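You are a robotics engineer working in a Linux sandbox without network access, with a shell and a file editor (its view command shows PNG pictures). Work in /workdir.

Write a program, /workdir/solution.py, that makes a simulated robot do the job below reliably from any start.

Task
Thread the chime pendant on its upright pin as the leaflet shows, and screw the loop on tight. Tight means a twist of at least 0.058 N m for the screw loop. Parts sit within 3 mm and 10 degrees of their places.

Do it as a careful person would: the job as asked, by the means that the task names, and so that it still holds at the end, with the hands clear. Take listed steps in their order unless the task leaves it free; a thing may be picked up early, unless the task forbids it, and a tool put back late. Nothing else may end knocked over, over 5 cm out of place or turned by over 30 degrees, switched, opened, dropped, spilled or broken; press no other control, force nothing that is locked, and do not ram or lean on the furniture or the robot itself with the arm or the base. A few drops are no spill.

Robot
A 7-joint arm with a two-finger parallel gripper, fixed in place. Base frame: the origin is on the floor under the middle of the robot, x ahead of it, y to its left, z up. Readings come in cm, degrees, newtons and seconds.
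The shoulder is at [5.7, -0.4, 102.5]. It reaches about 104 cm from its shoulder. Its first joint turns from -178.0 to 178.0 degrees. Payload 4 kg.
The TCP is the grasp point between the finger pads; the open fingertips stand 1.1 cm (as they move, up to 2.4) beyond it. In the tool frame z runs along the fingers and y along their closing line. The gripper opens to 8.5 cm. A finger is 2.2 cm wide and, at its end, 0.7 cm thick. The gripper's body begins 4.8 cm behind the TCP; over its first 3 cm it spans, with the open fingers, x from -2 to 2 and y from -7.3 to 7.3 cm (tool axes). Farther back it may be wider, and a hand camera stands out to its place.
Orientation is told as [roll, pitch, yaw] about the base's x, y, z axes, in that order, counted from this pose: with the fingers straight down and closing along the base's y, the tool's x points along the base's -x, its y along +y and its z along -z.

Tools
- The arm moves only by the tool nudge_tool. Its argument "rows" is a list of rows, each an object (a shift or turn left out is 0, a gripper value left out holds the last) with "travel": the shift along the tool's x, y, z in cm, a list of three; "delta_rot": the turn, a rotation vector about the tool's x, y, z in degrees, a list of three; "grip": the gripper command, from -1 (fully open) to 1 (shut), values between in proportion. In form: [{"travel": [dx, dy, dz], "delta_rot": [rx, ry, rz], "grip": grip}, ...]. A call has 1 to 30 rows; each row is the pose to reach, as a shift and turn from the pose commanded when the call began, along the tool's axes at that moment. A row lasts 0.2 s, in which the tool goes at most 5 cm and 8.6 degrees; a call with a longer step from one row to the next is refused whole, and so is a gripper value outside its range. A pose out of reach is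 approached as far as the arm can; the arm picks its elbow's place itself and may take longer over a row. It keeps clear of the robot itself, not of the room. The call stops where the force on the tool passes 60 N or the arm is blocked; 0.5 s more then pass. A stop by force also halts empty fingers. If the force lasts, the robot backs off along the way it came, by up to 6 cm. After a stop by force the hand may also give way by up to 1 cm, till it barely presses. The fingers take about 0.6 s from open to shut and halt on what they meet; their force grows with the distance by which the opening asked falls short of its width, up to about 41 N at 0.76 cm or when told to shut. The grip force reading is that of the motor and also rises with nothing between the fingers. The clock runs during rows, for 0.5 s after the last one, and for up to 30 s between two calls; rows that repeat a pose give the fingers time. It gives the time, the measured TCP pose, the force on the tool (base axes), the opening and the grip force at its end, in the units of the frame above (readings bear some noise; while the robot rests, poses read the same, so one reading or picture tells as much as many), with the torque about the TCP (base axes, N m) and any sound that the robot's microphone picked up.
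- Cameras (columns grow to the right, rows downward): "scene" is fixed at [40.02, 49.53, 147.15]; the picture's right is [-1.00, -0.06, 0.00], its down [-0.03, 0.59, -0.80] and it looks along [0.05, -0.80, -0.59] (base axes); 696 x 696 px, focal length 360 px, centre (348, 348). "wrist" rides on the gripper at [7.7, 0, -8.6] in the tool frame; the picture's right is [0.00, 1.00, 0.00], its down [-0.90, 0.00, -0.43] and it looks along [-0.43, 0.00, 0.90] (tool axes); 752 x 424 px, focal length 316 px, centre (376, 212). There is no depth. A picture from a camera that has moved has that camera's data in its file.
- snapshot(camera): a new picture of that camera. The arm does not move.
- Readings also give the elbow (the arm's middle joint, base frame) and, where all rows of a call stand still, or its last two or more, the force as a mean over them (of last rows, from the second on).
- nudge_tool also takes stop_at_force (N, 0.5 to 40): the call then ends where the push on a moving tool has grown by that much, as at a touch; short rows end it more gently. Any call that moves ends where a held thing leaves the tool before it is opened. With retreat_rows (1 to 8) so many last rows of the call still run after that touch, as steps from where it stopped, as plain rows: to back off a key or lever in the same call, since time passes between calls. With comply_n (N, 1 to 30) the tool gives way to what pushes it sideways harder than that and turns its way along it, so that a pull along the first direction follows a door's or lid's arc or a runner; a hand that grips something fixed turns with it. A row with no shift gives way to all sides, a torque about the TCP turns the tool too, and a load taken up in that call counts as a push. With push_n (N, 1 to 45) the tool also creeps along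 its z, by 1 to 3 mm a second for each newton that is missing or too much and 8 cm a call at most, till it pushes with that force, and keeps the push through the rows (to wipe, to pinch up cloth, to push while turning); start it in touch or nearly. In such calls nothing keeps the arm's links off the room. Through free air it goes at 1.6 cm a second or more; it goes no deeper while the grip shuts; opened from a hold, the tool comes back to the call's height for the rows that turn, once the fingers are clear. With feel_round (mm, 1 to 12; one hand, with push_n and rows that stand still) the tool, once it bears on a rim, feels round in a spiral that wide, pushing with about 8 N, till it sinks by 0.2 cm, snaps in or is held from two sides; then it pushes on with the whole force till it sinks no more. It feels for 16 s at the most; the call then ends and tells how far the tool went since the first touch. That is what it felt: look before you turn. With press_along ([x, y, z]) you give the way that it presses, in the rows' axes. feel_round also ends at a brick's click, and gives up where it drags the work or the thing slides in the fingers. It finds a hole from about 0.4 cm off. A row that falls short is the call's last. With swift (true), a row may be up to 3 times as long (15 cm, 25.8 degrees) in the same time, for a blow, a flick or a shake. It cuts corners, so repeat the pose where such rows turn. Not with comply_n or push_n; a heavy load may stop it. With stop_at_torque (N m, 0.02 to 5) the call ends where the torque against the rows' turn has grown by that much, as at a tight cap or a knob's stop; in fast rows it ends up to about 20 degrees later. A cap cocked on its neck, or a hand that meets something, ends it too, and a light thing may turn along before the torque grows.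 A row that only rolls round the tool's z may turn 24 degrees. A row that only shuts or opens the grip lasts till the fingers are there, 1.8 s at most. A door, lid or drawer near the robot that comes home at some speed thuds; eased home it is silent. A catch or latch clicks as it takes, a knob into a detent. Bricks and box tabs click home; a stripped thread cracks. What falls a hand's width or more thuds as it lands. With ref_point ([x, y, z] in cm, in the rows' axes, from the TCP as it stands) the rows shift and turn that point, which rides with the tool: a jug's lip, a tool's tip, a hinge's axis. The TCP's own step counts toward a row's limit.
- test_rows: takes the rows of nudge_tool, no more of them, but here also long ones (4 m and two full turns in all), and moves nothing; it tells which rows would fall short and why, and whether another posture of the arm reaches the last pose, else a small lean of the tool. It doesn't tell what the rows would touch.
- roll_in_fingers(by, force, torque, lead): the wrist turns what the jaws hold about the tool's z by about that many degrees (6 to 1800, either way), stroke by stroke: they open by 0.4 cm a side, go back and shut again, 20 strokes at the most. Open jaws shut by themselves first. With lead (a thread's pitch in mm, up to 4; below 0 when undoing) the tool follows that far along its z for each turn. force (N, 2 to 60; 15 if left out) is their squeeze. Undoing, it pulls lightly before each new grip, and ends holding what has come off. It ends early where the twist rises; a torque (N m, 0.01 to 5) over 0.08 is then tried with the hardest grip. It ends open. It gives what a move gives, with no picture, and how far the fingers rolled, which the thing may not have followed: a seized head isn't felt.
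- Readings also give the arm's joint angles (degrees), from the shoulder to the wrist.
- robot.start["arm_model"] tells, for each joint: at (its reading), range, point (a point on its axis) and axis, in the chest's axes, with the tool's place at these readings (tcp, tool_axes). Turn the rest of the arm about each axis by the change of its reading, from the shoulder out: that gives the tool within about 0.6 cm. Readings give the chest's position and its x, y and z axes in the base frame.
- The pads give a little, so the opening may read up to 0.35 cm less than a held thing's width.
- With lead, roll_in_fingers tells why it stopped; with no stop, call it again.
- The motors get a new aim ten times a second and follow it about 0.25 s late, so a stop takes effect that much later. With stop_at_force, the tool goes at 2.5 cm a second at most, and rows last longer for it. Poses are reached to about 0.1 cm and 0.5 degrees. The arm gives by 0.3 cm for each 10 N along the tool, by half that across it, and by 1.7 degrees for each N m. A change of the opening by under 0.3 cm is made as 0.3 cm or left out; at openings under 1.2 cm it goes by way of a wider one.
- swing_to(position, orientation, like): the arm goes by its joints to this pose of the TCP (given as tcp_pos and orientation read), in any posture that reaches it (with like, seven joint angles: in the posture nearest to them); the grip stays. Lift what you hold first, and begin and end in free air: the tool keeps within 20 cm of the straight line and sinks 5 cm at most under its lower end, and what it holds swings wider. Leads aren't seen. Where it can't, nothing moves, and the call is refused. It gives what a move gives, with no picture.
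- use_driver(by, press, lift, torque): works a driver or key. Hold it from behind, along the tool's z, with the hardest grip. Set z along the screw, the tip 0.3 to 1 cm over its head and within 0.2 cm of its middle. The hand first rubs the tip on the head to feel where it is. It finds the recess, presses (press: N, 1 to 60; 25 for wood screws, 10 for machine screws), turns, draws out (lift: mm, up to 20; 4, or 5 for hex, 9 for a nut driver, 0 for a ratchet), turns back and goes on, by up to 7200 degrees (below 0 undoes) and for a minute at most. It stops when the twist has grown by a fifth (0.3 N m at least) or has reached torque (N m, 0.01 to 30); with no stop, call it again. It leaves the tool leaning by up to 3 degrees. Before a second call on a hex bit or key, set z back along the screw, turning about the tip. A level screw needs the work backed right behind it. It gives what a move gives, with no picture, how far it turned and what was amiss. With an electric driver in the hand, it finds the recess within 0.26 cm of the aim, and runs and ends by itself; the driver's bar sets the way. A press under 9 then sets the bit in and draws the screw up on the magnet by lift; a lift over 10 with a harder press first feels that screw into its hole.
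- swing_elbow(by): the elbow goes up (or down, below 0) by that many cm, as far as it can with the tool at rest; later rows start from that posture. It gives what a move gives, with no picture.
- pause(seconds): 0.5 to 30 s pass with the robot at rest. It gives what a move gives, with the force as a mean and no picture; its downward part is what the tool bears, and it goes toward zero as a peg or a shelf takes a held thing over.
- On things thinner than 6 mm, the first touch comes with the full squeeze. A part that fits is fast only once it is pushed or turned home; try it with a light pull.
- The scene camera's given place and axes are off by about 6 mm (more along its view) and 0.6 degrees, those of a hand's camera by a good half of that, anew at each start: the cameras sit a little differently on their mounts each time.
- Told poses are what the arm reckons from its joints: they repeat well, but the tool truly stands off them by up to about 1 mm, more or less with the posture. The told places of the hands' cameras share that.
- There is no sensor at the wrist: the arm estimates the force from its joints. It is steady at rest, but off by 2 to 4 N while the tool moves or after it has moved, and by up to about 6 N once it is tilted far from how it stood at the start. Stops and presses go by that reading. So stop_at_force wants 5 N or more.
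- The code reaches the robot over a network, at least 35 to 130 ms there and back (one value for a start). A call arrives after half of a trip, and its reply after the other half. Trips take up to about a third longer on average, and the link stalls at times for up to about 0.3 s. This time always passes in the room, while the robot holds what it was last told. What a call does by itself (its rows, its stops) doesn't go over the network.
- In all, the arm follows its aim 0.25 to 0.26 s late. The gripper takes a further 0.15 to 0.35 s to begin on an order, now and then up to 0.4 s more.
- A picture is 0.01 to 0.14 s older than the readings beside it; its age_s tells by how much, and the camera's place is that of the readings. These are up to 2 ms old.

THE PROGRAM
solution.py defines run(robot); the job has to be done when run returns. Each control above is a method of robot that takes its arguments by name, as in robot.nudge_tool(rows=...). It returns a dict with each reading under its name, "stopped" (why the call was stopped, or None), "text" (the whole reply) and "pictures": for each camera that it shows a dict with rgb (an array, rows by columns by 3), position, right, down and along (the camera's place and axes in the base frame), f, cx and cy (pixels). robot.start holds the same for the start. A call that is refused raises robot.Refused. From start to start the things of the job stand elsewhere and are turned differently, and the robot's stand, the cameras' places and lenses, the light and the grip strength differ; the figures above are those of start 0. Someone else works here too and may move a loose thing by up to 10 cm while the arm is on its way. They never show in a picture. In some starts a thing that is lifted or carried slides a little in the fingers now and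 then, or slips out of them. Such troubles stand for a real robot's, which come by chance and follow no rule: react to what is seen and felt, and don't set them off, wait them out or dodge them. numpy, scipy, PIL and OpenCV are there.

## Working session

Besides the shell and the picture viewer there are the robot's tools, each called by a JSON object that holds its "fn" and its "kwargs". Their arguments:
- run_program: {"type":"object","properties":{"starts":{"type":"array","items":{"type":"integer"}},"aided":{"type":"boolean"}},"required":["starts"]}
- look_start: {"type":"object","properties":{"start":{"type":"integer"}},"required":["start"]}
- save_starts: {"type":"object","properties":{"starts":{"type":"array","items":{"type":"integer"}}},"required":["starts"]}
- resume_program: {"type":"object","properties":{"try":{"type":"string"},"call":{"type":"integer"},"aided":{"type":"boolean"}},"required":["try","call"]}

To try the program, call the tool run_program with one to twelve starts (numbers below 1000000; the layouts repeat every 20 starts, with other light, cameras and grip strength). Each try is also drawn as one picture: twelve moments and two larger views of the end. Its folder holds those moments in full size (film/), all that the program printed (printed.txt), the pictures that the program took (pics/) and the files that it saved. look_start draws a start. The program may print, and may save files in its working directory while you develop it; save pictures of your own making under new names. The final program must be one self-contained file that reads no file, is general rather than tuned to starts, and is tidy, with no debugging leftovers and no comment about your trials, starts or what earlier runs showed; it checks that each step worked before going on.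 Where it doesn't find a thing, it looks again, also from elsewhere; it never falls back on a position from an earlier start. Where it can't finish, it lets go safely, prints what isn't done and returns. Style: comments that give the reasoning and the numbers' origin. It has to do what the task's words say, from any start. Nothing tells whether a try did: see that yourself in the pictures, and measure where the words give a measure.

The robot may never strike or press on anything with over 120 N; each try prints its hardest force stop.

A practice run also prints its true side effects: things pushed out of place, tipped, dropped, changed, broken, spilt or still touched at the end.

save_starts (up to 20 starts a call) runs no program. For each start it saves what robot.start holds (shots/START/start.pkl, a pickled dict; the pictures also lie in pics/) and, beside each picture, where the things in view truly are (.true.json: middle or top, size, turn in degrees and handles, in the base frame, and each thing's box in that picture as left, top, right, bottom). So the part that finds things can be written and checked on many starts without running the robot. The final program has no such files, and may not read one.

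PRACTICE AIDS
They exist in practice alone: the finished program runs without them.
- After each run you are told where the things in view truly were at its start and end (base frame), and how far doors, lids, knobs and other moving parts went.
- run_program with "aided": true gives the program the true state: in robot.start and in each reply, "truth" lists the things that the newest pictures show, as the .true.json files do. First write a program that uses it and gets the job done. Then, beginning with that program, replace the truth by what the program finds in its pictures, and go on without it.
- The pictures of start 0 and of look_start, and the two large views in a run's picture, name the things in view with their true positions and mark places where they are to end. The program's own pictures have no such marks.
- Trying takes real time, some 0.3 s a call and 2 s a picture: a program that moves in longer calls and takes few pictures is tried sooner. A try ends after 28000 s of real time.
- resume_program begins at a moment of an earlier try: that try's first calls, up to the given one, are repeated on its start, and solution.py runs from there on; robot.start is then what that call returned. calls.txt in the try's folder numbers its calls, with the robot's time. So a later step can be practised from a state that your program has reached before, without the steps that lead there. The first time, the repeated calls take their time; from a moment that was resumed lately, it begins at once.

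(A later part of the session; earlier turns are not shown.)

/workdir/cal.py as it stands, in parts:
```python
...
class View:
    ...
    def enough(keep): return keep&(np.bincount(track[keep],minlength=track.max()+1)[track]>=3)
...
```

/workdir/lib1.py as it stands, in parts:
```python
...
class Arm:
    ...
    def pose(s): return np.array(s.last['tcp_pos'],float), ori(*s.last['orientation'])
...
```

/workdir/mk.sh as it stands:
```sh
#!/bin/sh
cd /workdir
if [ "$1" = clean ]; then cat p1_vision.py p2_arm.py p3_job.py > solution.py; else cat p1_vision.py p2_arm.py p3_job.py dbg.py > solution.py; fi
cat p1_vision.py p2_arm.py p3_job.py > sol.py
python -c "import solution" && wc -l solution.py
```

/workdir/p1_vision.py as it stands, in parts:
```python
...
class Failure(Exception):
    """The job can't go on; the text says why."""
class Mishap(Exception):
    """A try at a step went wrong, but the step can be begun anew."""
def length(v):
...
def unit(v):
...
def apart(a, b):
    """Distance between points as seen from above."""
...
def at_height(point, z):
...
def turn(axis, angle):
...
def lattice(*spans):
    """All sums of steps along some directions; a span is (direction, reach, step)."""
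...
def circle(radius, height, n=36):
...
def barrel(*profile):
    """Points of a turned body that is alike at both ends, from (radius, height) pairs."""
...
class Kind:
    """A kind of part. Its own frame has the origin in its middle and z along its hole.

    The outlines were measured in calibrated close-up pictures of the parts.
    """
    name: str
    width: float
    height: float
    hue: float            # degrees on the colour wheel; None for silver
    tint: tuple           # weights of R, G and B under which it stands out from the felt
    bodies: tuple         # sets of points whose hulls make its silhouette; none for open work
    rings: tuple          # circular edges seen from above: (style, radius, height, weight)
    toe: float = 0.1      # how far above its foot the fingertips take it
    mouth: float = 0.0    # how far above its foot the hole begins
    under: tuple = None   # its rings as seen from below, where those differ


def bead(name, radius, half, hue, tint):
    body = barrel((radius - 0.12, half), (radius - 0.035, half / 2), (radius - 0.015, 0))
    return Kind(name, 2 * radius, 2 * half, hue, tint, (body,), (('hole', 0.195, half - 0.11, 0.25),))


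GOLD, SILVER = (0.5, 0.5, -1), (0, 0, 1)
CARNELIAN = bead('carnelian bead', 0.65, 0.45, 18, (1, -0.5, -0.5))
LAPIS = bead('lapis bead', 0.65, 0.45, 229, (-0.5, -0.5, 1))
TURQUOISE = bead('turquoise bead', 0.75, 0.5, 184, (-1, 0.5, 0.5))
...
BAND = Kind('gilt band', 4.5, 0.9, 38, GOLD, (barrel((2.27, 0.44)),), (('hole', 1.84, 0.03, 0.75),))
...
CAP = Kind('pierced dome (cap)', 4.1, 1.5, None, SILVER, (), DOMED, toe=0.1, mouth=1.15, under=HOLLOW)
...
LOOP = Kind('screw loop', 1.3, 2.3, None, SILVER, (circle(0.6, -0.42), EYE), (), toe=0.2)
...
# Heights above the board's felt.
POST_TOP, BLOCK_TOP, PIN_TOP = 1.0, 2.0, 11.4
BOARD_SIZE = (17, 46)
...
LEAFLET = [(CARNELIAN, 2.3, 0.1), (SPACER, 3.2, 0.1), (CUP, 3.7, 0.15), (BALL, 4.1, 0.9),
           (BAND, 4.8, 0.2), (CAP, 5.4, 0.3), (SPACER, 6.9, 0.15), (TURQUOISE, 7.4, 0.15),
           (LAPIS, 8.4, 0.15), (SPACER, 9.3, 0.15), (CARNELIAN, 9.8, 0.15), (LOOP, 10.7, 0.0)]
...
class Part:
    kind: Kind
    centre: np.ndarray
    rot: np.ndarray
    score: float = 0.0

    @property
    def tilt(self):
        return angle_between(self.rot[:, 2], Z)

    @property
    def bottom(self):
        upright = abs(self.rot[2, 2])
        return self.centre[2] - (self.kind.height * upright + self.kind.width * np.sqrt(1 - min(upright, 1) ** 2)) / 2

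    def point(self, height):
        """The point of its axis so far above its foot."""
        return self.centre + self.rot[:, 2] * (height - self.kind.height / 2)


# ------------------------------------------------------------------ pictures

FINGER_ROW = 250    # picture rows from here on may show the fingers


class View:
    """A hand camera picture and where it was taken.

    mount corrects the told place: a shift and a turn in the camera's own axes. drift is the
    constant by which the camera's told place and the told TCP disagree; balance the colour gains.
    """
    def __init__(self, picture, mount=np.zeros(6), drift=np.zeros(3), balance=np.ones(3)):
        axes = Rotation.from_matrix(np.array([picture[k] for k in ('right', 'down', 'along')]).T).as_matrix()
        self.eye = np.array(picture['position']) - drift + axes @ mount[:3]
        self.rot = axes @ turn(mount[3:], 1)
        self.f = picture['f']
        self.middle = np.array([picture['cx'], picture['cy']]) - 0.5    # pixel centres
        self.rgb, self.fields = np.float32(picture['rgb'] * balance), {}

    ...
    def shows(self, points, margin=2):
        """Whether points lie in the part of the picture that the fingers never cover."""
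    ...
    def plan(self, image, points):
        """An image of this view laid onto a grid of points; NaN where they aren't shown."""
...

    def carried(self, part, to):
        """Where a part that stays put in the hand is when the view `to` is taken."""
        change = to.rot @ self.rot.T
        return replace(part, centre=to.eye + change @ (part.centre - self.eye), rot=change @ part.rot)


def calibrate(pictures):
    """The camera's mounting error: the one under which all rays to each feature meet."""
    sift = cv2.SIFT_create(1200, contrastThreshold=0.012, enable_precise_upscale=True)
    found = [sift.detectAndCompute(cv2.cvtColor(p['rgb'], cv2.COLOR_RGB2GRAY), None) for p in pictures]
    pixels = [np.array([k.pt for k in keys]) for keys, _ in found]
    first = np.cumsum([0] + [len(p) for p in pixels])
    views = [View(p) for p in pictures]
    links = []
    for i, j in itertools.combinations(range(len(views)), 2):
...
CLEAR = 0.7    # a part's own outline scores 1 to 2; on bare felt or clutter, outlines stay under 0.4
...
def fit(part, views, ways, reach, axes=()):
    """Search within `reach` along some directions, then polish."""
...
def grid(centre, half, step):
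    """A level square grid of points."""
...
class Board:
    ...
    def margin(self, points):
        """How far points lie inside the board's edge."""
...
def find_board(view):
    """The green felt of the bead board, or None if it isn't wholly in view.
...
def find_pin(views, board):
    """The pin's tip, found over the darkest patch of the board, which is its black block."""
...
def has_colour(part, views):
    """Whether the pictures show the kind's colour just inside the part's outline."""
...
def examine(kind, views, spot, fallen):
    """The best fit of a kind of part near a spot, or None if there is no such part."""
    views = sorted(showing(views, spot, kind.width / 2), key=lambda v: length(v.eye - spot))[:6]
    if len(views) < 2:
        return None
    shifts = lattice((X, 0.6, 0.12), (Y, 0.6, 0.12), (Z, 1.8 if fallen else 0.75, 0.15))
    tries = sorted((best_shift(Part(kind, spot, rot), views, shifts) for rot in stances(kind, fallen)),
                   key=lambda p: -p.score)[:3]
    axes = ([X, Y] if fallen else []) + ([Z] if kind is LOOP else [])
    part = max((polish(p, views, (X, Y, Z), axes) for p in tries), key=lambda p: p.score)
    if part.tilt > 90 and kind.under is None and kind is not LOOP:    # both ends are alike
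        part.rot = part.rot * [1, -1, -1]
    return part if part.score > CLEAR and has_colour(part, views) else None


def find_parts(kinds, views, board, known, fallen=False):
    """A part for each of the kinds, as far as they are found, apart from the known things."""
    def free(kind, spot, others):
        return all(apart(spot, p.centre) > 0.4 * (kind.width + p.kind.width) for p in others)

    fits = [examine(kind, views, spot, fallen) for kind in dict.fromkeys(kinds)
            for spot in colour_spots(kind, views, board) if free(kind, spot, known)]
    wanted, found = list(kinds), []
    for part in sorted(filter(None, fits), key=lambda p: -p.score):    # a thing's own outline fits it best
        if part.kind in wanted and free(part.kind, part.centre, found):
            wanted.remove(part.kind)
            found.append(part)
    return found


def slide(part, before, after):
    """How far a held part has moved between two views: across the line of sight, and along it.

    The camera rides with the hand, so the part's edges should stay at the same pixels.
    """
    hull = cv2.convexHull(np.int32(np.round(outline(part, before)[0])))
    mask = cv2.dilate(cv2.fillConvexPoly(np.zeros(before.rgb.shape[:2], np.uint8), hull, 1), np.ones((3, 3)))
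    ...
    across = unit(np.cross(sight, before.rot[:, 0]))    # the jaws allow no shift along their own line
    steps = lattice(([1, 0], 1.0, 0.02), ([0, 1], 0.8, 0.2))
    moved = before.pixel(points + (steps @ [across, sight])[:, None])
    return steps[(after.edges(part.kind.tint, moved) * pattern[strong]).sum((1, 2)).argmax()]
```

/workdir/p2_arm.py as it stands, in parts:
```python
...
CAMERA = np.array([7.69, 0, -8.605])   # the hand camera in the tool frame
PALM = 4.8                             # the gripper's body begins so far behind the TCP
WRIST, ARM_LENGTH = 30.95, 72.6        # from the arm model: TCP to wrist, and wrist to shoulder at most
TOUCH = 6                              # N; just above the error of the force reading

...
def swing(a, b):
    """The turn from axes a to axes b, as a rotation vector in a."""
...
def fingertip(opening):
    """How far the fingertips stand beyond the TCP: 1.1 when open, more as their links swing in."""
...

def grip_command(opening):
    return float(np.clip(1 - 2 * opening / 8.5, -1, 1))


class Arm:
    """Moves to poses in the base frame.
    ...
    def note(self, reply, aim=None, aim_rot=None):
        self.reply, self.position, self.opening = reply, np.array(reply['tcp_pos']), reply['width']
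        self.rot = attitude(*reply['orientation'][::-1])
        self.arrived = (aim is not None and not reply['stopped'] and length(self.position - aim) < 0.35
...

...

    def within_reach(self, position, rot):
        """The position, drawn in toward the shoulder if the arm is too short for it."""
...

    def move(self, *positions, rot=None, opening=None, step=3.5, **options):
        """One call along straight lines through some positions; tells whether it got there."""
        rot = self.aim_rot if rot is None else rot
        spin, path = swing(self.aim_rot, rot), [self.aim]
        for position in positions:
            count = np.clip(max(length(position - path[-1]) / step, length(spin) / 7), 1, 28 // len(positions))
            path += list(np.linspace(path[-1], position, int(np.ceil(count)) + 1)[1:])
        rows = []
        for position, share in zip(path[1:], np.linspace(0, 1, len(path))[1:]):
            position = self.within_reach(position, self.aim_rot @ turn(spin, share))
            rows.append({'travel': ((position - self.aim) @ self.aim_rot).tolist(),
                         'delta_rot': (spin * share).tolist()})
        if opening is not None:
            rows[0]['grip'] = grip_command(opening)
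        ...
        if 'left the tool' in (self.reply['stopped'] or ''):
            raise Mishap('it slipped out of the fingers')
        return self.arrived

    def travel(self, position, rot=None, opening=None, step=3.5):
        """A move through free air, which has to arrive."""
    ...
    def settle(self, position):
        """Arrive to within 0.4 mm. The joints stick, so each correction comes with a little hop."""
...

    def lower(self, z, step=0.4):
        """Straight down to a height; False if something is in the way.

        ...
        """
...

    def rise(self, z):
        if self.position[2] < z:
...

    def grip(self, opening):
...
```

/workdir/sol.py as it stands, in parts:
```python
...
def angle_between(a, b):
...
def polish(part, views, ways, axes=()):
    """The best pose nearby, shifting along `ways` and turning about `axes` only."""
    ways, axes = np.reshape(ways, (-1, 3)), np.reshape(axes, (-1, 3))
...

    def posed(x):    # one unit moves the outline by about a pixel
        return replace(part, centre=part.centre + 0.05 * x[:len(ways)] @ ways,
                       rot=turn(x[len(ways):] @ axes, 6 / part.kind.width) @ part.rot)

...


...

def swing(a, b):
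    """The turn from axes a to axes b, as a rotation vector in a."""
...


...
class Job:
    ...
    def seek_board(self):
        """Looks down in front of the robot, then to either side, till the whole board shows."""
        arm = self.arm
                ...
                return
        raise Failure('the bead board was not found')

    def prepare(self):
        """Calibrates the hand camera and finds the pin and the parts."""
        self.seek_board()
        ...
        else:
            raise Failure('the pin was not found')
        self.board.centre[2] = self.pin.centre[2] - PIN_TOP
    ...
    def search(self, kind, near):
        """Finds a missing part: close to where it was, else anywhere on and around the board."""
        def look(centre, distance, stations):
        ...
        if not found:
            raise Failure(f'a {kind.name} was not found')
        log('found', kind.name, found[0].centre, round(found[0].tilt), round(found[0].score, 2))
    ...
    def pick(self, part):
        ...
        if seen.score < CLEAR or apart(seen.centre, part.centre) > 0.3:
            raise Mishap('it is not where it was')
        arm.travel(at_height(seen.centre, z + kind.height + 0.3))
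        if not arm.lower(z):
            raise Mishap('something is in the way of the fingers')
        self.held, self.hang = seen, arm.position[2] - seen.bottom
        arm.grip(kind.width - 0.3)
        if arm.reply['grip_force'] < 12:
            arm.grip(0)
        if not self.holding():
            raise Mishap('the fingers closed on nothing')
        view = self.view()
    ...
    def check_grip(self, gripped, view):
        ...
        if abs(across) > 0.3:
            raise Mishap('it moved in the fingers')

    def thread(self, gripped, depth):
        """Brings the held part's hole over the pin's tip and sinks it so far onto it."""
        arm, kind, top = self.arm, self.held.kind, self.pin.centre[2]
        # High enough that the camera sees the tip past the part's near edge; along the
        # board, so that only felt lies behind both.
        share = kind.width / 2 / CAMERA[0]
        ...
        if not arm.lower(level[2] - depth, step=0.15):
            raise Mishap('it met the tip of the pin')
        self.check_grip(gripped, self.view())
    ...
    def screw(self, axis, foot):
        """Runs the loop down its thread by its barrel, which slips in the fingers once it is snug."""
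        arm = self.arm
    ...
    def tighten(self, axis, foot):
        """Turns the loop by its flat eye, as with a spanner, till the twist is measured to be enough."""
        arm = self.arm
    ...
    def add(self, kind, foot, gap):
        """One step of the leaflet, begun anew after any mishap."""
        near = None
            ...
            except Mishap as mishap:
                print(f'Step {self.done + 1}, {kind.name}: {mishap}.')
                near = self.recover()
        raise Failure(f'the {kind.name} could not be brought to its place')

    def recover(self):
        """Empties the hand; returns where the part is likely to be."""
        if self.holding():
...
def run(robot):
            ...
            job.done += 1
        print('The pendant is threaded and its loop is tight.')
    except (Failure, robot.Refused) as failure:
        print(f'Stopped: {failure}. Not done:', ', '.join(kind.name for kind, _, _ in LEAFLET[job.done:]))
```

```bash
cd /workdir && python - <<'E'
s=open('p1_vision.py').read()
s=s.replace("""        return all(apart(spot, p.centre) > 0.4 * (kind.width + p.kind.width) for p in others)""",
"""        return all(apart(spot, p.centre) > 0.8 * min(kind.width, p.kind.width) + 0.2 for p in others)""")
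s=s.replace("if part.kind in wanted and free(part.kind, part.centre, found):","if part.kind in wanted and free(part.kind, part.centre, known + found):")
s=s.replace('''    """How far a held part has moved between two views: across the line of sight, and along it.
''','''    """How far a held part has moved between two views, across the line of sight.
''')
s=s.replace("steps = lattice(([1, 0], 1.0, 0.02), ([0, 1], 0.8, 0.2))","steps = lattice(([1, 0], 1.0, 0.02), ([0, 1], 0.4, 0.2))")
s=s.replace(".sum((1, 2)).argmax()]",".sum((1, 2)).argmax(), 0]")
s=s.replace('''    under: tuple = None   # its rings as seen from below, where those differ
''','''    under: tuple = None   # its rings as seen from below, where those differ

    @property
    def wide(self):
        return self.width > 3

    @property
    def symmetric(self):
        """Whether it may go on the pin either end first."""
        return self.under is None and self is not LOOP
''')
s=s.replace("if part.tilt > 90 and kind.under is None and kind is not LOOP:    # both ends are alike","if part.tilt > 90 and kind.symmetric:")
s=s.replace('''    @property
    def bottom(self):''','''    @property
    def spin(self):
        return np.degrees(np.arctan2(self.rot[1, 0], self.rot[0, 0]))

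    @property
    def upright(self):
        """A small part rests on an end or on its side, so a slight tilt is only an error of the fit."""
        return self.tilt < (6 if self.kind.wide else 25)

    @property
    def bottom(self):''')
s=s.replace('''        upright = abs(self.rot[2, 2])
        return self.centre[2] - (self.kind.height * upright + self.kind.width * np.sqrt(1 - min(upright, 1) ** 2)) / 2
''','''        return self.centre[2] - (self.kind.height * abs(self.rot[2, 2]) + self.kind.width * length(self.rot[:2, 2])) / 2
''')
s=s.replace('''        return self.centre + self.rot[:, 2] * (height - self.kind.height / 2)
''','''        return self.centre + self.rot[:, 2] * (height - self.kind.height / 2)

    def rims(self):
        """Points on the ends of the cylinder that holds it."""
        return self.centre + barrel((self.kind.width / 2, self.kind.height / 2)) @ self.rot.T

    def moved(self, origin, rot):
        """The part as it is placed by a frame in which it is given."""
        return replace(self, centre=origin + rot @ self.centre, rot=rot @ self.rot)

    def relative(self, origin, rot):
        return self.moved(-origin @ rot, rot.T)
''')
a=s.index("    def carried(self, part, to):"); b=s.index("def calibrate")
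s=s[:a].rstrip()+"\n\n\n"+s[b:]
s=s.replace("POST_TOP, BLOCK_TOP, PIN_TOP = 1.0, 2.0, 11.4","TABLE_TOP, POST_TOP, BLOCK_TOP, PIN_TOP = -0.9, 1.0, 2.0, 11.4")
open('p1_vision.py','w').write(s)

s=open('p2_arm.py').read()
s=s.replace('''def grip_command(opening):''','''def hand_gap(points, position, rot, width):
    """How near some points come to the hand as it closes in, fingers first, on a part of that width."""
    tip, jaw = fingertip(width), (width + PLAY) / 2
    # Boxes in the tool frame that are open toward the arm: x from, x to, half of y, z to.
    back, front, side, end = np.array([(-1.1, 1.1, jaw + 0.7, tip),        # fingers
                                       (-2, 2, jaw + 2.7, tip - 3.5),      # their links
                                       (-2, 2, 7.3, -PALM),                # body
                                       (-6.5, 4.5, 4.6, -7.3),             # wrist
                                       (0, 10.7, 3, -7.3)]).T              # camera
    x, y, z = ((points - position) @ rot).T[:, :, None]
    return np.max([back - x, x - front, np.abs(y) - side, z - end], axis=0).min()


def grip_command(opening):''')
s=s.replace("TOUCH = 6 ","PLAY = 1.2                             # by so much the fingers open wider than the part they take\nTOUCH = 6 ")
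s=s.replace('''    def within_reach(self''','''    def heading(self, position, rot):
        """The yaw counted from the line to the shoulder. The last joint allows 0 to 360, no more."""
        return (np.degrees(np.arctan2(-rot[0, 1], rot[1, 1])) - self.azimuth(position)) % 360

    def attitude(self, position, heading, pitch=0, roll=0):
        return attitude(self.azimuth(position) + heading, pitch, roll)

    def row(self, position, spin):
        return {'travel': ((position - self.aim) @ self.aim_rot).tolist(), 'delta_rot': spin.tolist()}

    def reaches(self, position, rot):
        """Whether the arm gets to a pose, with the wrist turning the way that `travel` takes."""
        poses = [*self.halfway(position, rot), (position, rot)]
        return 'would fall short' not in self.robot.test_rows(
            rows=[self.row(p, swing(self.aim_rot, r)) for p, r in poses])['text']

    def halfway(self, position, rot):
        """A pose to pass if the shortest turn could run the last joint into its stop."""
        ends, middle = [self.heading(self.aim, self.aim_rot), self.heading(position, rot)], (self.aim + position) / 2
        return [(middle, self.attitude(middle, np.mean(ends)))] if np.ptp(ends) > 140 else []

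    def within_reach(self''')
s=s.replace('''        rows = []
        for position, share in zip(path[1:], np.linspace(0, 1, len(path))[1:]):
            position = self.within_reach(position, self.aim_rot @ turn(spin, share))
            rows.append({'travel': ((position - self.aim) @ self.aim_rot).tolist(),
                         'delta_rot': (spin * share).tolist()})
''','''        rows = []
        for position, share in zip(path[1:], np.linspace(0, 1, len(path))[1:]):
            position = self.within_reach(position, self.aim_rot @ turn(spin, share))
            rows.append(self.row(position, spin * share))
''')
s=s.replace('''        rot = self.aim_rot if rot is None else rot
        if not any(self.move(position, rot=rot, opening=opening, step=step) for _ in range(4)):
            raise Failure('the arm could not get to where it was needed')
''','''        rot = self.aim_rot if rot is None else rot
        for middle, middle_rot in self.halfway(position, rot):
            self.move(middle, rot=middle_rot)
        if not any(self.move(position, rot=rot, opening=opening, step=step) for _ in range(4)):
            raise Mishap('the arm could not get to where it was needed')
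''')
open('p2_arm.py','w').write(s)
E
cat > p3_job.py <<'E'


# ------------------------------------------------------------------ the job

SIGHT = turn(Y, -12) @ Z    # in the tool frame: the middle of the picture rows above the fingers
CRUISE = 15.5               # TCP height over the felt at which fingers and load clear the pin
TIGHT = 0.058               # N m, as the task asks
FLIP = (-40, 80)            # pitches at which a dome is taken and let go so that it falls over

# Stations of the camera: the place along the board that it looks at, then heading, pitch and roll.
# Turns reveal the camera's sideways error, tilts the one along the tool.
SURVEY = [(-16, 35, 0, 0), (-15, 55, -10, -20), (-10, 30, -20, 0), (0, 25, 0, 0), (6, 25, -20, 0),
          (16, 25, -12, 18), (17, 25, -5, 0), (15, 70, 0, 0), (0, 90, -10, -15), (-12, 135, 0, 0)]
CLOSE_UP = [(0, 30, 0, 0), (0, 65, -12, -18), (0, 30, -18, 18), (0, 120, 0, -15)]
AROUND_PIN = [(0, 45, 0, 0), (0, 90, 0, 0), (0, 135, 0, 0)]


def levelling_pitch(part):
    """The pitch that stands a part upright, given in the tool frame; None if the arm has no such pose."""
    axis = part.rot[:, 2]
    pitch = np.degrees(np.arctan2(axis[0], -axis[2]))
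    return pitch if -40 < pitch < 105 and abs(axis[1]) < 0.1 else None


class Job:
    def __init__(self, robot):
        self.robot, self.arm = robot, Arm(robot)
        self.board = self.pin = None
        self.mount, self.drift = np.zeros(6), np.zeros(3)
        self.loose = []       # the parts still to be threaded, where they were last seen
        self.rests = None     # points on the posts and bars that they stood on at first
        self.done = 0         # steps of the leaflet that are finished
        self.held = None      # the part in the fingers, in the tool frame
        self.set_pitch = 0    # the pitch at which that part is to be put down, should it come to that

    # ---- looking

    def view(self, picture=None):
        return View(picture or self.arm.picture(), self.mount, self.drift, self.board.balance)

    def tour(self, centre, distance, stations):
        """Takes the camera to each station in turn, or as near as the arm gets."""
        arm, board = self.arm, self.board
        arm.rise(board.z + CRUISE)
        for along, *angles in stations:
            target = centre + turn(Z, board.yaw) @ Y * along
            rot = arm.attitude(target, *angles)
            position = target - rot @ (CAMERA + distance * SIGHT)
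            position[2] = max(position[2], board.z + CRUISE)
            for position, rot in [*arm.halfway(position, rot), (position, rot)]:
                arm.move(position, rot=rot, opening=8.5)
            yield arm.picture()

    def seek_board(self):
        """Looks down in front of the robot, then to either side, till the whole board shows."""
        arm = self.arm
        high = arm.shoulder[2] + 18
        arm.rise(high)
        # In this posture the elbow is up, and the last joint is in its middle at a heading of 180.
        arm.note(self.robot.swing_to(position=[42, 0, high], orientation=[0, 0, 25],
                                     like=[0, 10, 0, 80, 0, 90, -155]))
        for azimuth, pitch in ((0, -5), (-20, -15), (0, -25), (15, -8), (35, -15), (-40, -8), (-65, -15), (60, -15)):
            arm.move(at_height(arm.shoulder + turn(Z, azimuth) @ X * 35, high), rot=attitude(azimuth + 18, pitch))
            self.board = find_board(View(arm.picture()))
            if self.board:
                return
        raise Failure('the bead board was not found')

    def prepare(self):
        """Calibrates the hand camera and finds the pin and the parts."""
        self.seek_board()
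        arm, board, pictures, axes, offsets = self.arm, self.board, [], [], []
        for distance in (27, 24, 31):
            for picture in self.tour(board.centre, distance, SURVEY):
                pictures.append(picture)
                axes.append(np.c_[arm.rot, X, Y])
                offsets.append(picture['position'] - arm.position)
            # The camera's told place is the TCP, plus a vector in the tool, plus a level drift.
            self.drift[:2] = np.linalg.lstsq(np.vstack(axes), np.hstack(offsets), rcond=None)[0][3:]
            self.mount = calibrate(pictures)
            views = [self.view(picture) for picture in pictures]
            self.pin = find_pin(views, board)
            if self.pin:
                board.centre[2] = self.pin.centre[2] - PIN_TOP
                self.loose = find_parts([kind for kind, _, _ in LEAFLET], views, board, [self.pin])
                if len(self.loose) == len(LEAFLET):
                    break
        if not self.pin:
            raise Failure('the pin was not found')
        # The parts stand on posts of one height, so together they tell the felt's height best.
        board.centre[2] = np.median([board.z] + [p.bottom - POST_TOP for p in self.loose])
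        self.pin.centre[2] = board.z + PIN_TOP
        # A post is 0.9 wide; band and cap lie on bars of that width and 4.8 long, across the board.
        self.rests = np.vstack([at_height(p.centre, board.z) + circle(0.45, POST_TOP, 8) + shift
                                for p in self.loose
                                for shift in lattice((turn(Z, board.yaw) @ X, 2 * (p.kind in (BAND, CAP)), 0.5))])
        log('board', self.board, 'pin', self.pin.centre, round(self.pin.score, 2), 'mount', self.mount, self.drift, len(self.loose))

    def search(self, kind, near):
        """Finds a missing part: close to where it was, else anywhere on and around the board."""
        def look(centre, distance, stations):
            views = [self.view(p) for p in self.tour(at_height(centre, self.board.z), distance, stations)]
            return find_parts([kind], views, self.board, self.loose + [self.pin], fallen=True)

        found = [] if near is None else look(near, 24, CLOSE_UP)
        for distance in (27, 38):
            if not found or near is None or apart(found[0].centre, near) > 5:
                found = found or look(self.board.centre, distance, SURVEY)
                if found:
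                    near = found[0].centre
                    found = look(near, 24, CLOSE_UP)
        if not found:
            raise Failure(f'a {kind.name} was not found')
        log('found', kind.name, found[0].centre, round(found[0].tilt), found[0].rot[:, 2], round(found[0].score, 2))
        return found[0]

    def on_pin(self, kind, foot):
        return Part(kind, at_height(self.pin.centre, self.board.z + foot + kind.height / 2), np.eye(3))

    def seated(self, kind, foot):
        """Whether a part of this kind is seen on the pin, with its foot at that height."""
        place = self.on_pin(kind, foot)
        for picture in itertools.chain([None], self.tour(place.centre, 20, AROUND_PIN)):
            view = self.view(picture)
            seen = fit(place, [view], (Z,), 1.0)
            log('seat', round(seen.centre[2] - place.centre[2], 2), round(seen.score, 2), has_colour(seen, [view]))
            if seen.score > CLEAR and length(seen.centre - place.centre) < 0.45 and has_colour(seen, [view]):
                return True
        return False

    # ---- picking up and putting down

    def obstacles(self):
        """Points on everything that stands on the board."""
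        foot = at_height(self.pin.centre, self.board.z)
        block = lattice((X, 2, 0.5), (Y, 2, 0.5)) @ turn(Z, -self.board.yaw) + BLOCK_TOP * Z
        pin = np.vstack([circle(0.3, z, 4) for z in np.arange(PIN_TOP + 0.3, BLOCK_TOP, -1)])
        parts = self.loose + [self.on_pin(kind, height) for kind, height, _ in LEAFLET[:self.done]]
        return np.vstack([foot + block, foot + pin, self.rests, *[p.rims()[::2] for p in parts]])

    def rested(self, part):
        """The part set exactly on what it rests on, since those heights are known better than its own."""
        kind = part.kind
        if part.upright:
            part = replace(part, rot=turn(Z, part.spin))
        elif kind.wide:
            return part
        levels = [TABLE_TOP] if self.board.margin(part.centre) < -0.5 else [0, POST_TOP, BLOCK_TOP, TABLE_TOP]
        if not part.upright:
            levels = [level for level in levels if level != POST_TOP]
        heights = self.board.z + np.array(levels) + (kind.height if part.upright else kind.width) / 2
        z = heights[np.abs(heights - part.centre[2]).argmin()]
        return replace(part, centre=at_height(part.centre, z)) if abs(z - part.centre[2]) < 0.55 else part

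    def plan_grip(self, part):
        """A pose in which the hand takes the part and touches nothing else, and its pitch.

        Best is straight down, with the jaws square to the part's axis: so it can be threaded as it is.
        Next to the pin or the block, the hand may have to lean or use the edge of its pads.
        """
        arm, kind, axis = self.arm, part.kind, part.rot[:, 2]
        lying = not part.upright and not kind.wide
        contact = part.centre if lying else part.point(kind.toe + 0.3)
        off_board = self.board.margin(part.centre) < -kind.width / 2 - 2
        lowest = max(contact[2] - (0.55 if lying else 0.3), self.board.z + TABLE_TOP * off_board + 0.12)
        points = self.obstacles()
        points = points[(apart(points, part.centre) > kind.width / 2) | (points[:, 2] > part.centre[2] + 1)]
        square = (np.degrees(np.arctan2(axis[1], axis[0])) - arm.azimuth(contact) + np.array([0, 180])) % 360
        headings = [h for h in (*np.arange(20, 341, 10), *square) if 12 < h < 348]
        plans = []
        for heading, pitch, offset in itertools.product(headings, (0, 12, -12, 25, -25, FLIP[0]), (0, 0.75, -0.75)):
            rot = arm.attitude(contact, heading, pitch)
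            # How deep the contact lies in the pads when their lower corner is at its lowest.
            depth = (contact[2] - lowest - 1.1 * abs(rot[2, 0]) - offset * rot[2, 0]) / -rot[2, 2]
            if depth < -0.1:
                continue
            position = contact - rot @ [offset, 0, fingertip(kind.width) - depth]
            if part.tilt > 100:
                fitting = pitch == FLIP[0]
            else:
                fitting = pitch == offset == 0 and self.threadable(part.relative(position, rot))
            gap = min(hand_gap(points, position, rot, kind.width), 0.3)
            cost = 200 * (not fitting) - 1000 * gap + abs(pitch) + 20 * abs(offset) + heading / 20
            plans.append((cost, gap, position, rot, pitch))
        for _, gap, position, rot, pitch in sorted(plans, key=lambda plan: plan[0])[:60]:
            if gap > -0.15 and arm.reaches(position, rot):
                log('plan', round(gap, 2), round(arm.heading(position, rot)), pitch, ((contact - position) @ rot)[0].round(2), end=' ')
                return position, rot, pitch
        raise Failure(f'the {kind.name} lies where the fingers can not take it')

    @staticmethod
    def threadable(held):
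        """Whether a part, given in the tool frame, can be brought upright onto the pin."""
        pitch = levelling_pitch(held)
        return pitch is not None and (abs(pitch) < 1 or not held.kind.wide)

    def approach(self, position, rot, opening=None):
        """Over the pin's height to a pose."""
        arm, cruise = self.arm, self.board.z + CRUISE
        arm.rise(cruise)
        arm.travel(at_height(position, max(position[2], cruise)), rot, opening)
        if position[2] < cruise:
            arm.travel(position)

    def pick(self, part):
        """Grips a part; returns the view of it in the closed fingers."""
        arm, kind, part = self.arm, part.kind, self.rested(part)
        position, rot, pitch = self.plan_grip(part)
        self.approach(position - (5 if pitch else 3.5) * rot[:, 2], rot, kind.width + PLAY)
        seen = fit(part, [self.view()], (X, Y), 0.5, () if part.upright else (X, Y))
        log('hover', kind.name[-12:], (seen.centre - part.centre)[:2], round(seen.score, 2), end=' ')
        if seen.score < CLEAR or apart(seen.centre, part.centre) > 0.3:
            raise Mishap('it is not where it was')
        position = position + seen.centre - part.centre
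        arm.travel(position - (kind.height + 0.3) * rot[:, 2])
        if not arm.feel(position):
            raise Mishap('something is in the way of the fingers')
        self.held = seen.relative(arm.position, rot)
        self.held.centre[1] = 0    # the jaws push it to their middle
        self.set_pitch = FLIP[1] if pitch == FLIP[0] and part.tilt > 100 else pitch
        arm.grip(kind.width - 0.3)
        if arm.reply['grip_force'] < 12:    # N; usually that gives about 18
            arm.grip(0)
        if not self.holding():
            raise Mishap('the fingers closed on nothing')
        view = self.view()
        if kind is not LOOP:    # which mirrors the fingers and so loses its outline
            self.held = fit(self.held.moved(arm.position, rot), [view], (X, Y), 0.3).relative(arm.position, rot)
        log('grip', self.held.centre, round(self.held.score, 2), arm.opening, round(arm.reply['grip_force']), end=' ')
        if pitch or abs(self.held.centre[0]) > 0.4 or not self.threadable(part.relative(position, rot)):
            raise Mishap('it has to be set down for a better grip')
        return view

    def holding(self):
        return self.held is not None and self.arm.opening > min(self.held.kind.width, self.held.kind.height) - 0.2

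    def withdraw(self):
        """Backs out along the fingers, at first gently, and rises over the pin."""
        arm, cruise = self.arm, self.board.z + CRUISE
        if arm.position[2] < cruise and self.held:
            arm.travel(arm.aim + 1.2 * Z, step=0.5)
        if arm.position[2] < cruise and arm.rot[2, 2] > -0.99:
            arm.travel(arm.aim - 4 * arm.aim_rot[:, 2])
        arm.rise(cruise)

    def carry(self, position, rot):
        self.withdraw()
        self.approach(position, rot)
        if not self.holding():
            raise Mishap('it slipped out of the fingers')

    def release(self):
        if self.held:
            self.arm.grip(self.held.kind.width + 0.6)
        self.held = None
        self.withdraw()

    def working(self, point, pitch):
        """The hand's attitude for threading and putting down: the camera looks along the board.

        The more the fingers are raised, the more they point outward, to keep the wrist within its range.
        """
        return self.arm.attitude(point, 90 + pitch / 4.5, pitch)

    def put_down(self):
        """Sets the held part on the felt where it has the most room; returns where."""
        arm, board, points, plans = self.arm, self.board, self.obstacles(), []
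        width = self.held.kind.width
        spots = grid(board.centre, 24, 1.0).reshape(-1, 3)
        for spot in spots[(board.margin(spots) > 2) & (apart(spots, arm.shoulder) < 63)]:
            rot = self.working(spot, self.set_pitch)
            part = self.held.moved(0 * Z, rot)
            # The lowest of the part, the pads' corners, and the wrist's and the camera's with 1 cm to spare.
            corners = [(1.1, 0, fingertip(width)), (-1.1, 0, fingertip(width)), (-7.5, 0, -7.3), (11.7, 0, -7.3)]
            position = at_height(spot - part.centre, board.z - min(part.bottom - 0.05, (corners @ rot[2]).min() - 0.12))
            room = min(apart(points, spot).min(), board.margin(spot), apart(spot, self.pin.centre) - 6,
                       hand_gap(points, position, rot, width) + 3)
            plans.append((room, spot, position, rot))
        _, spot, position, rot = max(plans, key=lambda plan: plan[0])
        self.carry(position + 1.5 * Z, rot)
        arm.feel(position, step=0.2)
        self.release()
        return spot

    def recover(self):
        """Empties the hand; returns where the part is likely to be."""
        if self.holding():
            try:
                return self.put_down()
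            except Mishap:
                pass
        near = self.arm.position
        self.release()
        return near

    # ---- threading

    def check_grip(self, gripped, view):
        """`gripped` is the view from when the fingers closed, with the part's place then."""
        moved = slide(*gripped, view)
        log(f'slide {moved:.2f}', end=' ')
        if abs(moved) > 0.11:    # the measure's own error stays under that
            raise Mishap('it moved in the fingers')

    def thread(self, view, depth):
        """Brings the held part's hole over the pin's tip and sinks it so far onto it.

        `view` is the one from when the fingers closed. Returns the TCP at which the foot is level with the tip.
        """
        arm, held, kind = self.arm, self.held, self.held.kind
        gripped = held.moved(arm.position, arm.aim_rot), view
        in_camera = gripped[0].relative(view.eye, view.rot)
        pitch = np.degrees(np.arctan2(held.rot[0, 2], -held.rot[2, 2]))
        rot = self.working(self.pin.centre, pitch)
        foot = rot @ held.point(0)
        # High enough that the camera sees the tip past the part's near edge.
        eye = rot @ CAMERA - foot
        share = kind.width / 2 / max(length(eye[:2]), 4)
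        over = self.pin.centre - foot + Z * (share * eye[2] + 0.4) / (1 - share)
        views = []
        if abs(pitch) > 1:    # in another posture the arm's reckoning differs, so the tip's height is taken anew
            self.carry(over + 2 * Z + 4 * rot[:, 1], rot)
            views.append(self.view())
            arm.travel(over)
        else:
            self.carry(over, rot)
        views.append(self.view())
        self.check_grip(gripped, views[-1])
        tip = fit(self.pin, views, (X, Y, Z)[:len(views) + 1], 0.3)
        log('pitch', round(pitch), 'tip', (tip.centre - self.pin.centre), round(tip.score, 2), end=' ')
        if tip.score < CLEAR:
            tip = self.pin
        hole = in_camera.moved(views[-1].eye, views[-1].rot).point(kind.mouth)
        level = arm.position + tip.centre - hole
        arm.settle(level + 0.3 * Z)
        if not arm.feel(at_height(arm.aim, level[2] - depth), step=0.15):
            raise Mishap('it met the tip of the pin')
        self.check_grip(gripped, self.view())
        return level + kind.mouth * Z

    def slide_down(self, level, foot, gap):
        """Takes the part down the pin till it is home, or as far as the hand can follow."""
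        arm, lean = self.arm, abs(self.arm.aim_rot[2, 0])
        if lean < 0.02:    # the pin's tip nears the palm
            z = max(level[2] - PIN_TOP + foot + gap, self.pin.centre[2] - PALM + 0.4)
        else:    # the pads' edges stand out below the part, and the wrist hangs low
            z = max(level[2] - PIN_TOP + foot + gap + lean, level[2] - 2.5)
        if not arm.feel(at_height(arm.aim, min(z, arm.aim[2])), step=0.5) and arm.position[2] > z + 0.6:
            raise Mishap('it does not slide down the pin')
        self.release()

    def screw(self, level, foot):
        """Runs the loop down its thread by its barrel, which slips in the fingers once it is snug."""
        arm = self.arm
        home = level[2] - PIN_TOP + foot
        for _ in range(6):    # it takes about six turns of 0.7 mm
            arm.note(self.robot.roll_in_fingers(by=720, force=15, torque=0.07, lead=0.7))
            snug = 'rose' in arm.reply['text']
            log('\nroll', arm.position - at_height(level, home), arm.reply['orientation'], snug, arm.reply['t'], end=' ')
            arm.travel(at_height(level, max(arm.position[2], home)), self.working(level, 0), LOOP.width + 1)
            if snug:
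                break
        self.release()

    def tighten(self, level, foot):
        """Turns the loop by its flat eye, as with a spanner, till the twist is measured to be enough."""
        arm, place = self.arm, self.on_pin(LOOP, foot).centre
        loop = examine(LOOP, [self.view(p) for p in self.tour(place, 17, AROUND_PIN)], place, False)
        log('\neye', loop and (loop.centre - place, loop.spin, loop.score))
        if not loop:
            raise Mishap('it is not seen on the pin')
        position = at_height(level, self.board.z + foot + 1.1 + fingertip(0.3))    # the barrel ends at 0.8
        heading, twists = 120 + (loop.spin - arm.azimuth(place) - 120) % 180, []
        self.approach(position + 2 * Z, arm.attitude(place, heading), LOOP.width + 1)
        arm.settle(position)
        for _ in range(14):
            if heading < 35:
                heading += 180
                arm.travel(position, arm.attitude(place, heading))
            arm.grip(0)
            if arm.opening < 0.15:
                raise Mishap('the fingers closed on nothing')
            heading -= 15    # adds about 0.02 N m
            arm.move(position, rot=arm.attitude(place, heading))
            # The torque reading has an offset, so what counts is how it drops when the fingers let go.
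            twist = arm.twist()
            arm.grip(LOOP.width + 1)
            twists.append(twist - arm.twist())
            log(f'twist {twists[-1]:.3f}', end='; ')
            if sum(twist > 1.35 * TIGHT for twist in twists) >= 2:    # one reading may be off by 0.03
                self.withdraw()
                return
        raise Failure('the loop did not come tight')

    def add(self, kind, foot, gap):
        """One step of the leaflet, begun anew after any mishap."""
        near = None
        for _ in range(10):
            same = [p for p in self.loose if p.kind is kind]
            if len(same) < sum(k is kind for k, _, _ in LEAFLET[self.done:]):
                part = self.search(kind, near)
            else:
                part = same[0]
                self.loose.remove(part)
            try:
                view = self.pick(part)
                if kind is LOOP:
                    level = self.thread(view, 0.3)
                    self.screw(level, foot)
                    self.tighten(level, foot)
                    return
                self.slide_down(self.thread(view, 0.5), foot, gap)
                near = self.pin.centre
            except Mishap as mishap:
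                print(f'Step {self.done + 1}, {kind.name}: {mishap}.')
                log(f'\nMISHAP {len(self.robot.calls)} {mishap}')
                near = self.recover()
            if apart(near, self.pin.centre) < 4 and kind is not LOOP and self.seated(kind, foot):
                return
        raise Failure(f'the {kind.name} could not be brought to its place')


def log(*a, **k):
    with open('log.txt', 'a') as f:
        print(*a, **k, file=f)


def run(robot):
    job = Job(robot)
    try:
        job.prepare()
        for step in LEAFLET:
            job.add(*step)
            job.done += 1
        print('The pendant is threaded and its loop is tight.')
    except (Failure, Mishap, robot.Refused) as failure:
        print(f'Stopped: {failure}. Not done:', ', '.join(kind.name for kind, _, _ in LEAFLET[job.done:]))
E
python - <<'E'
s=open('/workdir/p2_arm.py').read()
a=s.index("    def lower(self"); b=s.index("    def rise(self")
s=s[:a]+'''    def feel(self, goal, step=0.4):
        """Gently along a line to a position; False if something is in the way.

        The force reading is noisy, so a touch counts only if it comes again at the same place.
        """
        way, rot, touched = unit(goal - self.aim + 1e-6), self.aim_rot, np.inf
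        for _ in range(4):
            arrived = self.move(goal, rot=rot, step=step, stop_at_force=TOUCH)
            left = (goal - self.position) @ way
            if arrived or left < 0.1:
                return True
            if left > touched - 0.15:
                break
            touched = left
            self.move(goal - (left + 0.3) * way, rot=rot)
        return False

'''+s[b:]
open('/workdir/p2_arm.py','w').write(s)
E
./mk.sh
```

```text
1156 solution.py
```

```bash
cd /workdir && cat > ed.py <<'E'
def sub(f,*pairs):
    s=open(f).read()
    for a,b in zip(pairs[::2],pairs[1::2]):
        assert s.count(a)==1,(s.count(a),a)
        s=s.replace(a,b)
    open(f,'w').write(s)
def between(f,a,b,new):
    s=open(f).read(); i=s.index(a); j=s.index(b,i); open(f,'w').write(s[:i]+new+s[j:])
E
python - <<'E'
from ed import *
sub('p1_vision.py',
 '''shifting along `ways` and turning about `axes` only."""''','''shifting along `ways` and turning about its own `axes` only."""''',
 "rot=turn(x[len(ways):] @ axes, 6 / part.kind.width) @ part.rot)","rot=part.rot @ turn(x[len(ways):] @ axes, 6 / part.kind.width))")
f='p3_job.py'
between(f,"        levels = [TABLE_TOP] if","        heights = self","""        margin = self.board.margin(part.centre)
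        levels = [level for level, possible in ((TABLE_TOP, margin < 0.5), (0, margin > -0.5), (POST_TOP, part.upright),
                                                (BLOCK_TOP, apart(part.centre, self.pin.centre) < 3)) if possible]
""")
between(f,"        off_board = self","        square = ","""        ground = self.board.z + (TABLE_TOP if part.bottom < self.board.z + TABLE_TOP / 2 else 0)
        lowest = max(contact[2] - (0.55 if lying else 0.3), ground + 0.12)    # for the fingertips
        felt = grid(at_height(contact, self.board.z - 0.2), 4, 0.4)
        points = np.vstack([self.obstacles(), felt[self.board.margin(felt) > -0.2]])
        away = apart(points, part.centre)
        points = points[(away < 15) & ((away > kind.width / 2) | (points[:, 2] > part.centre[2] + 1))]
""")
sub(f,"""        arm, cruise = self.arm, self.board.z + CRUISE
        arm.rise(cruise)
        arm.travel(at_height""","""        arm, cruise = self.arm, self.board.z + CRUISE
        if leaning(rot) or leaning(arm.rot):    # the wrist may hang lower than the fingers
            cruise += 4
        arm.rise(cruise)
        arm.travel(at_height""",
"arm.position[2] < cruise and arm.rot[2, 2] > -0.99:","arm.position[2] < cruise and leaning(arm.rot):",
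"return pitch if -40 < pitch < 105 and","return pitch if -40 < pitch < 110 and",
"""        if lean < 0.02:    # the pin's tip nears the palm
            z = max(level[2] - PIN_TOP + foot + gap, self.pin.centre[2] - PALM + 0.4)
        else:    # the pads' edges stand out below the part, and the wrist hangs low
            z = max(level[2] - PIN_TOP + foot + gap + lean, level[2] - 2.5)
""","""        if leaning(arm.rot):    # the pads' edges stand out below the part, and the wrist hangs low
            z = max(level[2] - PIN_TOP + foot + gap + lean, level[2] - 2.5)
        else:    # the pin's tip nears the palm
            z = max(level[2] - PIN_TOP + foot + gap, self.pin.centre[2] - PALM + 0.4)
""",
"""        if not loop:
            raise Mishap('it is not seen on the pin')
""","""        spin = loop.spin if loop else 0    # failing that, the jaws line the eye up as they shut
""","(loop.spin - arm.azimuth","(spin - arm.azimuth",
"""        arm = self.arm
        home = level[2] - PIN_TOP + foot
""","""        arm = self.arm
        if leaning(arm.rot):    # it stays on the tip by itself while the hand comes round to above it
            self.release()
            level = self.pin.centre + (LOOP.toe + fingertip(LOOP.width)) * Z
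            self.approach(level + 2 * Z, self.working(level, 0), LOOP.width + PLAY)
            self.view()
            arm.settle(level - 0.3 * Z)
        home = level[2] - PIN_TOP + foot
""",
"""                break
        self.release()

    def tighten""","""                break
        self.release()
        return level

    def tighten""",
"""                    level = self.thread(view, 0.3)
                    self.screw(level, foot)
                    self.tighten(level, foot)
""","""                    self.tighten(self.screw(self.thread(view, 0.3), foot), foot)
""")
between(f,"        pitch = np.degrees(np.arctan2(held","        self.check_grip(gripped, views","""        pitch = min(np.degrees(np.arctan2(held.rot[0, 2], -held.rot[2, 2])), 95)    # more brings the wrist too low
        rot = self.working(self.pin.centre, pitch)
        if leaning(rot):    # the arm's reckoning differs in this posture, so two views take the tip's height anew
            stations = [self.pin.centre - rot @ (3, side, 5) for side in (-2.5, 2.5)]
        else:    # right above the pin, just so high that the camera sees the tip past the part's near edge
            hang, share = held.point(0)[2], kind.width / 2 / CAMERA[0]
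            stations = [self.pin.centre + Z * (hang + (share * (hang - CAMERA[2]) + 0.4) / (1 - share))]
        self.carry(stations[0], rot)
        views = [self.view()]
        for station in stations[1:]:
            arm.travel(station)
            views.append(self.view())
""")
sub(f,"""        arm.settle(level + 0.3 * Z)
        if not arm.feel""","""        if leaning(rot):
            arm.rise(level[2] + 1.5)
            arm.travel(level + 1.5 * Z)
        arm.settle(level + 0.3 * Z)
        if not arm.feel""")
sub('p2_arm.py',"def swing(a, b):",'''def leaning(rot):
    """Whether the fingers point other than straight down."""
    return angle_between(rot[:, 2], -Z) > 5


def swing(a, b):''')
E
cat > drop.py <<'E'


# ---- deliberate drops for practice
DROPS = __DROPS__
_rng = [None]; _dropped = set()
_carry = Job.carry
def _c(self, position, rot):
    arm = self.arm
    if _rng[0] is None: _rng[0] = np.random.default_rng(int(abs(self.mount).sum() * 1e6) + __SEED__)
    if self.done in DROPS and self.done not in _dropped:
        _dropped.add(self.done); rng = _rng[0]
        self.withdraw()
        f = rng.uniform(0.15, 0.8); goal = at_height(arm.aim + f * (position - arm.aim), self.board.z + CRUISE)
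        tilt = turn(Y, rng.uniform(-25, 25))
        rows = [arm.row(arm.aim + s * (goal - arm.aim), s * swing(np.eye(3), tilt)) for s in np.linspace(0, 1, 8)[1:]]
        rows[3]['grip'] = grip_command(self.held.kind.width + 1)
        arm.note(self.robot.nudge_tool(rows=rows))
        arm.travel(arm.aim, attitude(arm.azimuth(arm.aim) + arm.heading(arm.aim, arm.aim_rot)))
        self.held = None
        raise Mishap('dropped on purpose')
    _carry(self, position, rot)
Job.carry = _c
E
cat > mk.sh <<'E'
#!/bin/sh
cd /workdir
cat p1_vision.py p2_arm.py p3_job.py > sol.py
if [ "$1" = clean ]; then cat sol.py > solution.py; else cat sol.py dbg.py > solution.py; fi
if [ "$1" = drop ]; then sed "s/__DROPS__/$2/; s/__SEED__/${3:-0}/" drop.py >> solution.py; fi
python -c "import solution" && wc -l solution.py
E
./mk.sh drop "range(12)"
```

```text
1191 solution.py
```

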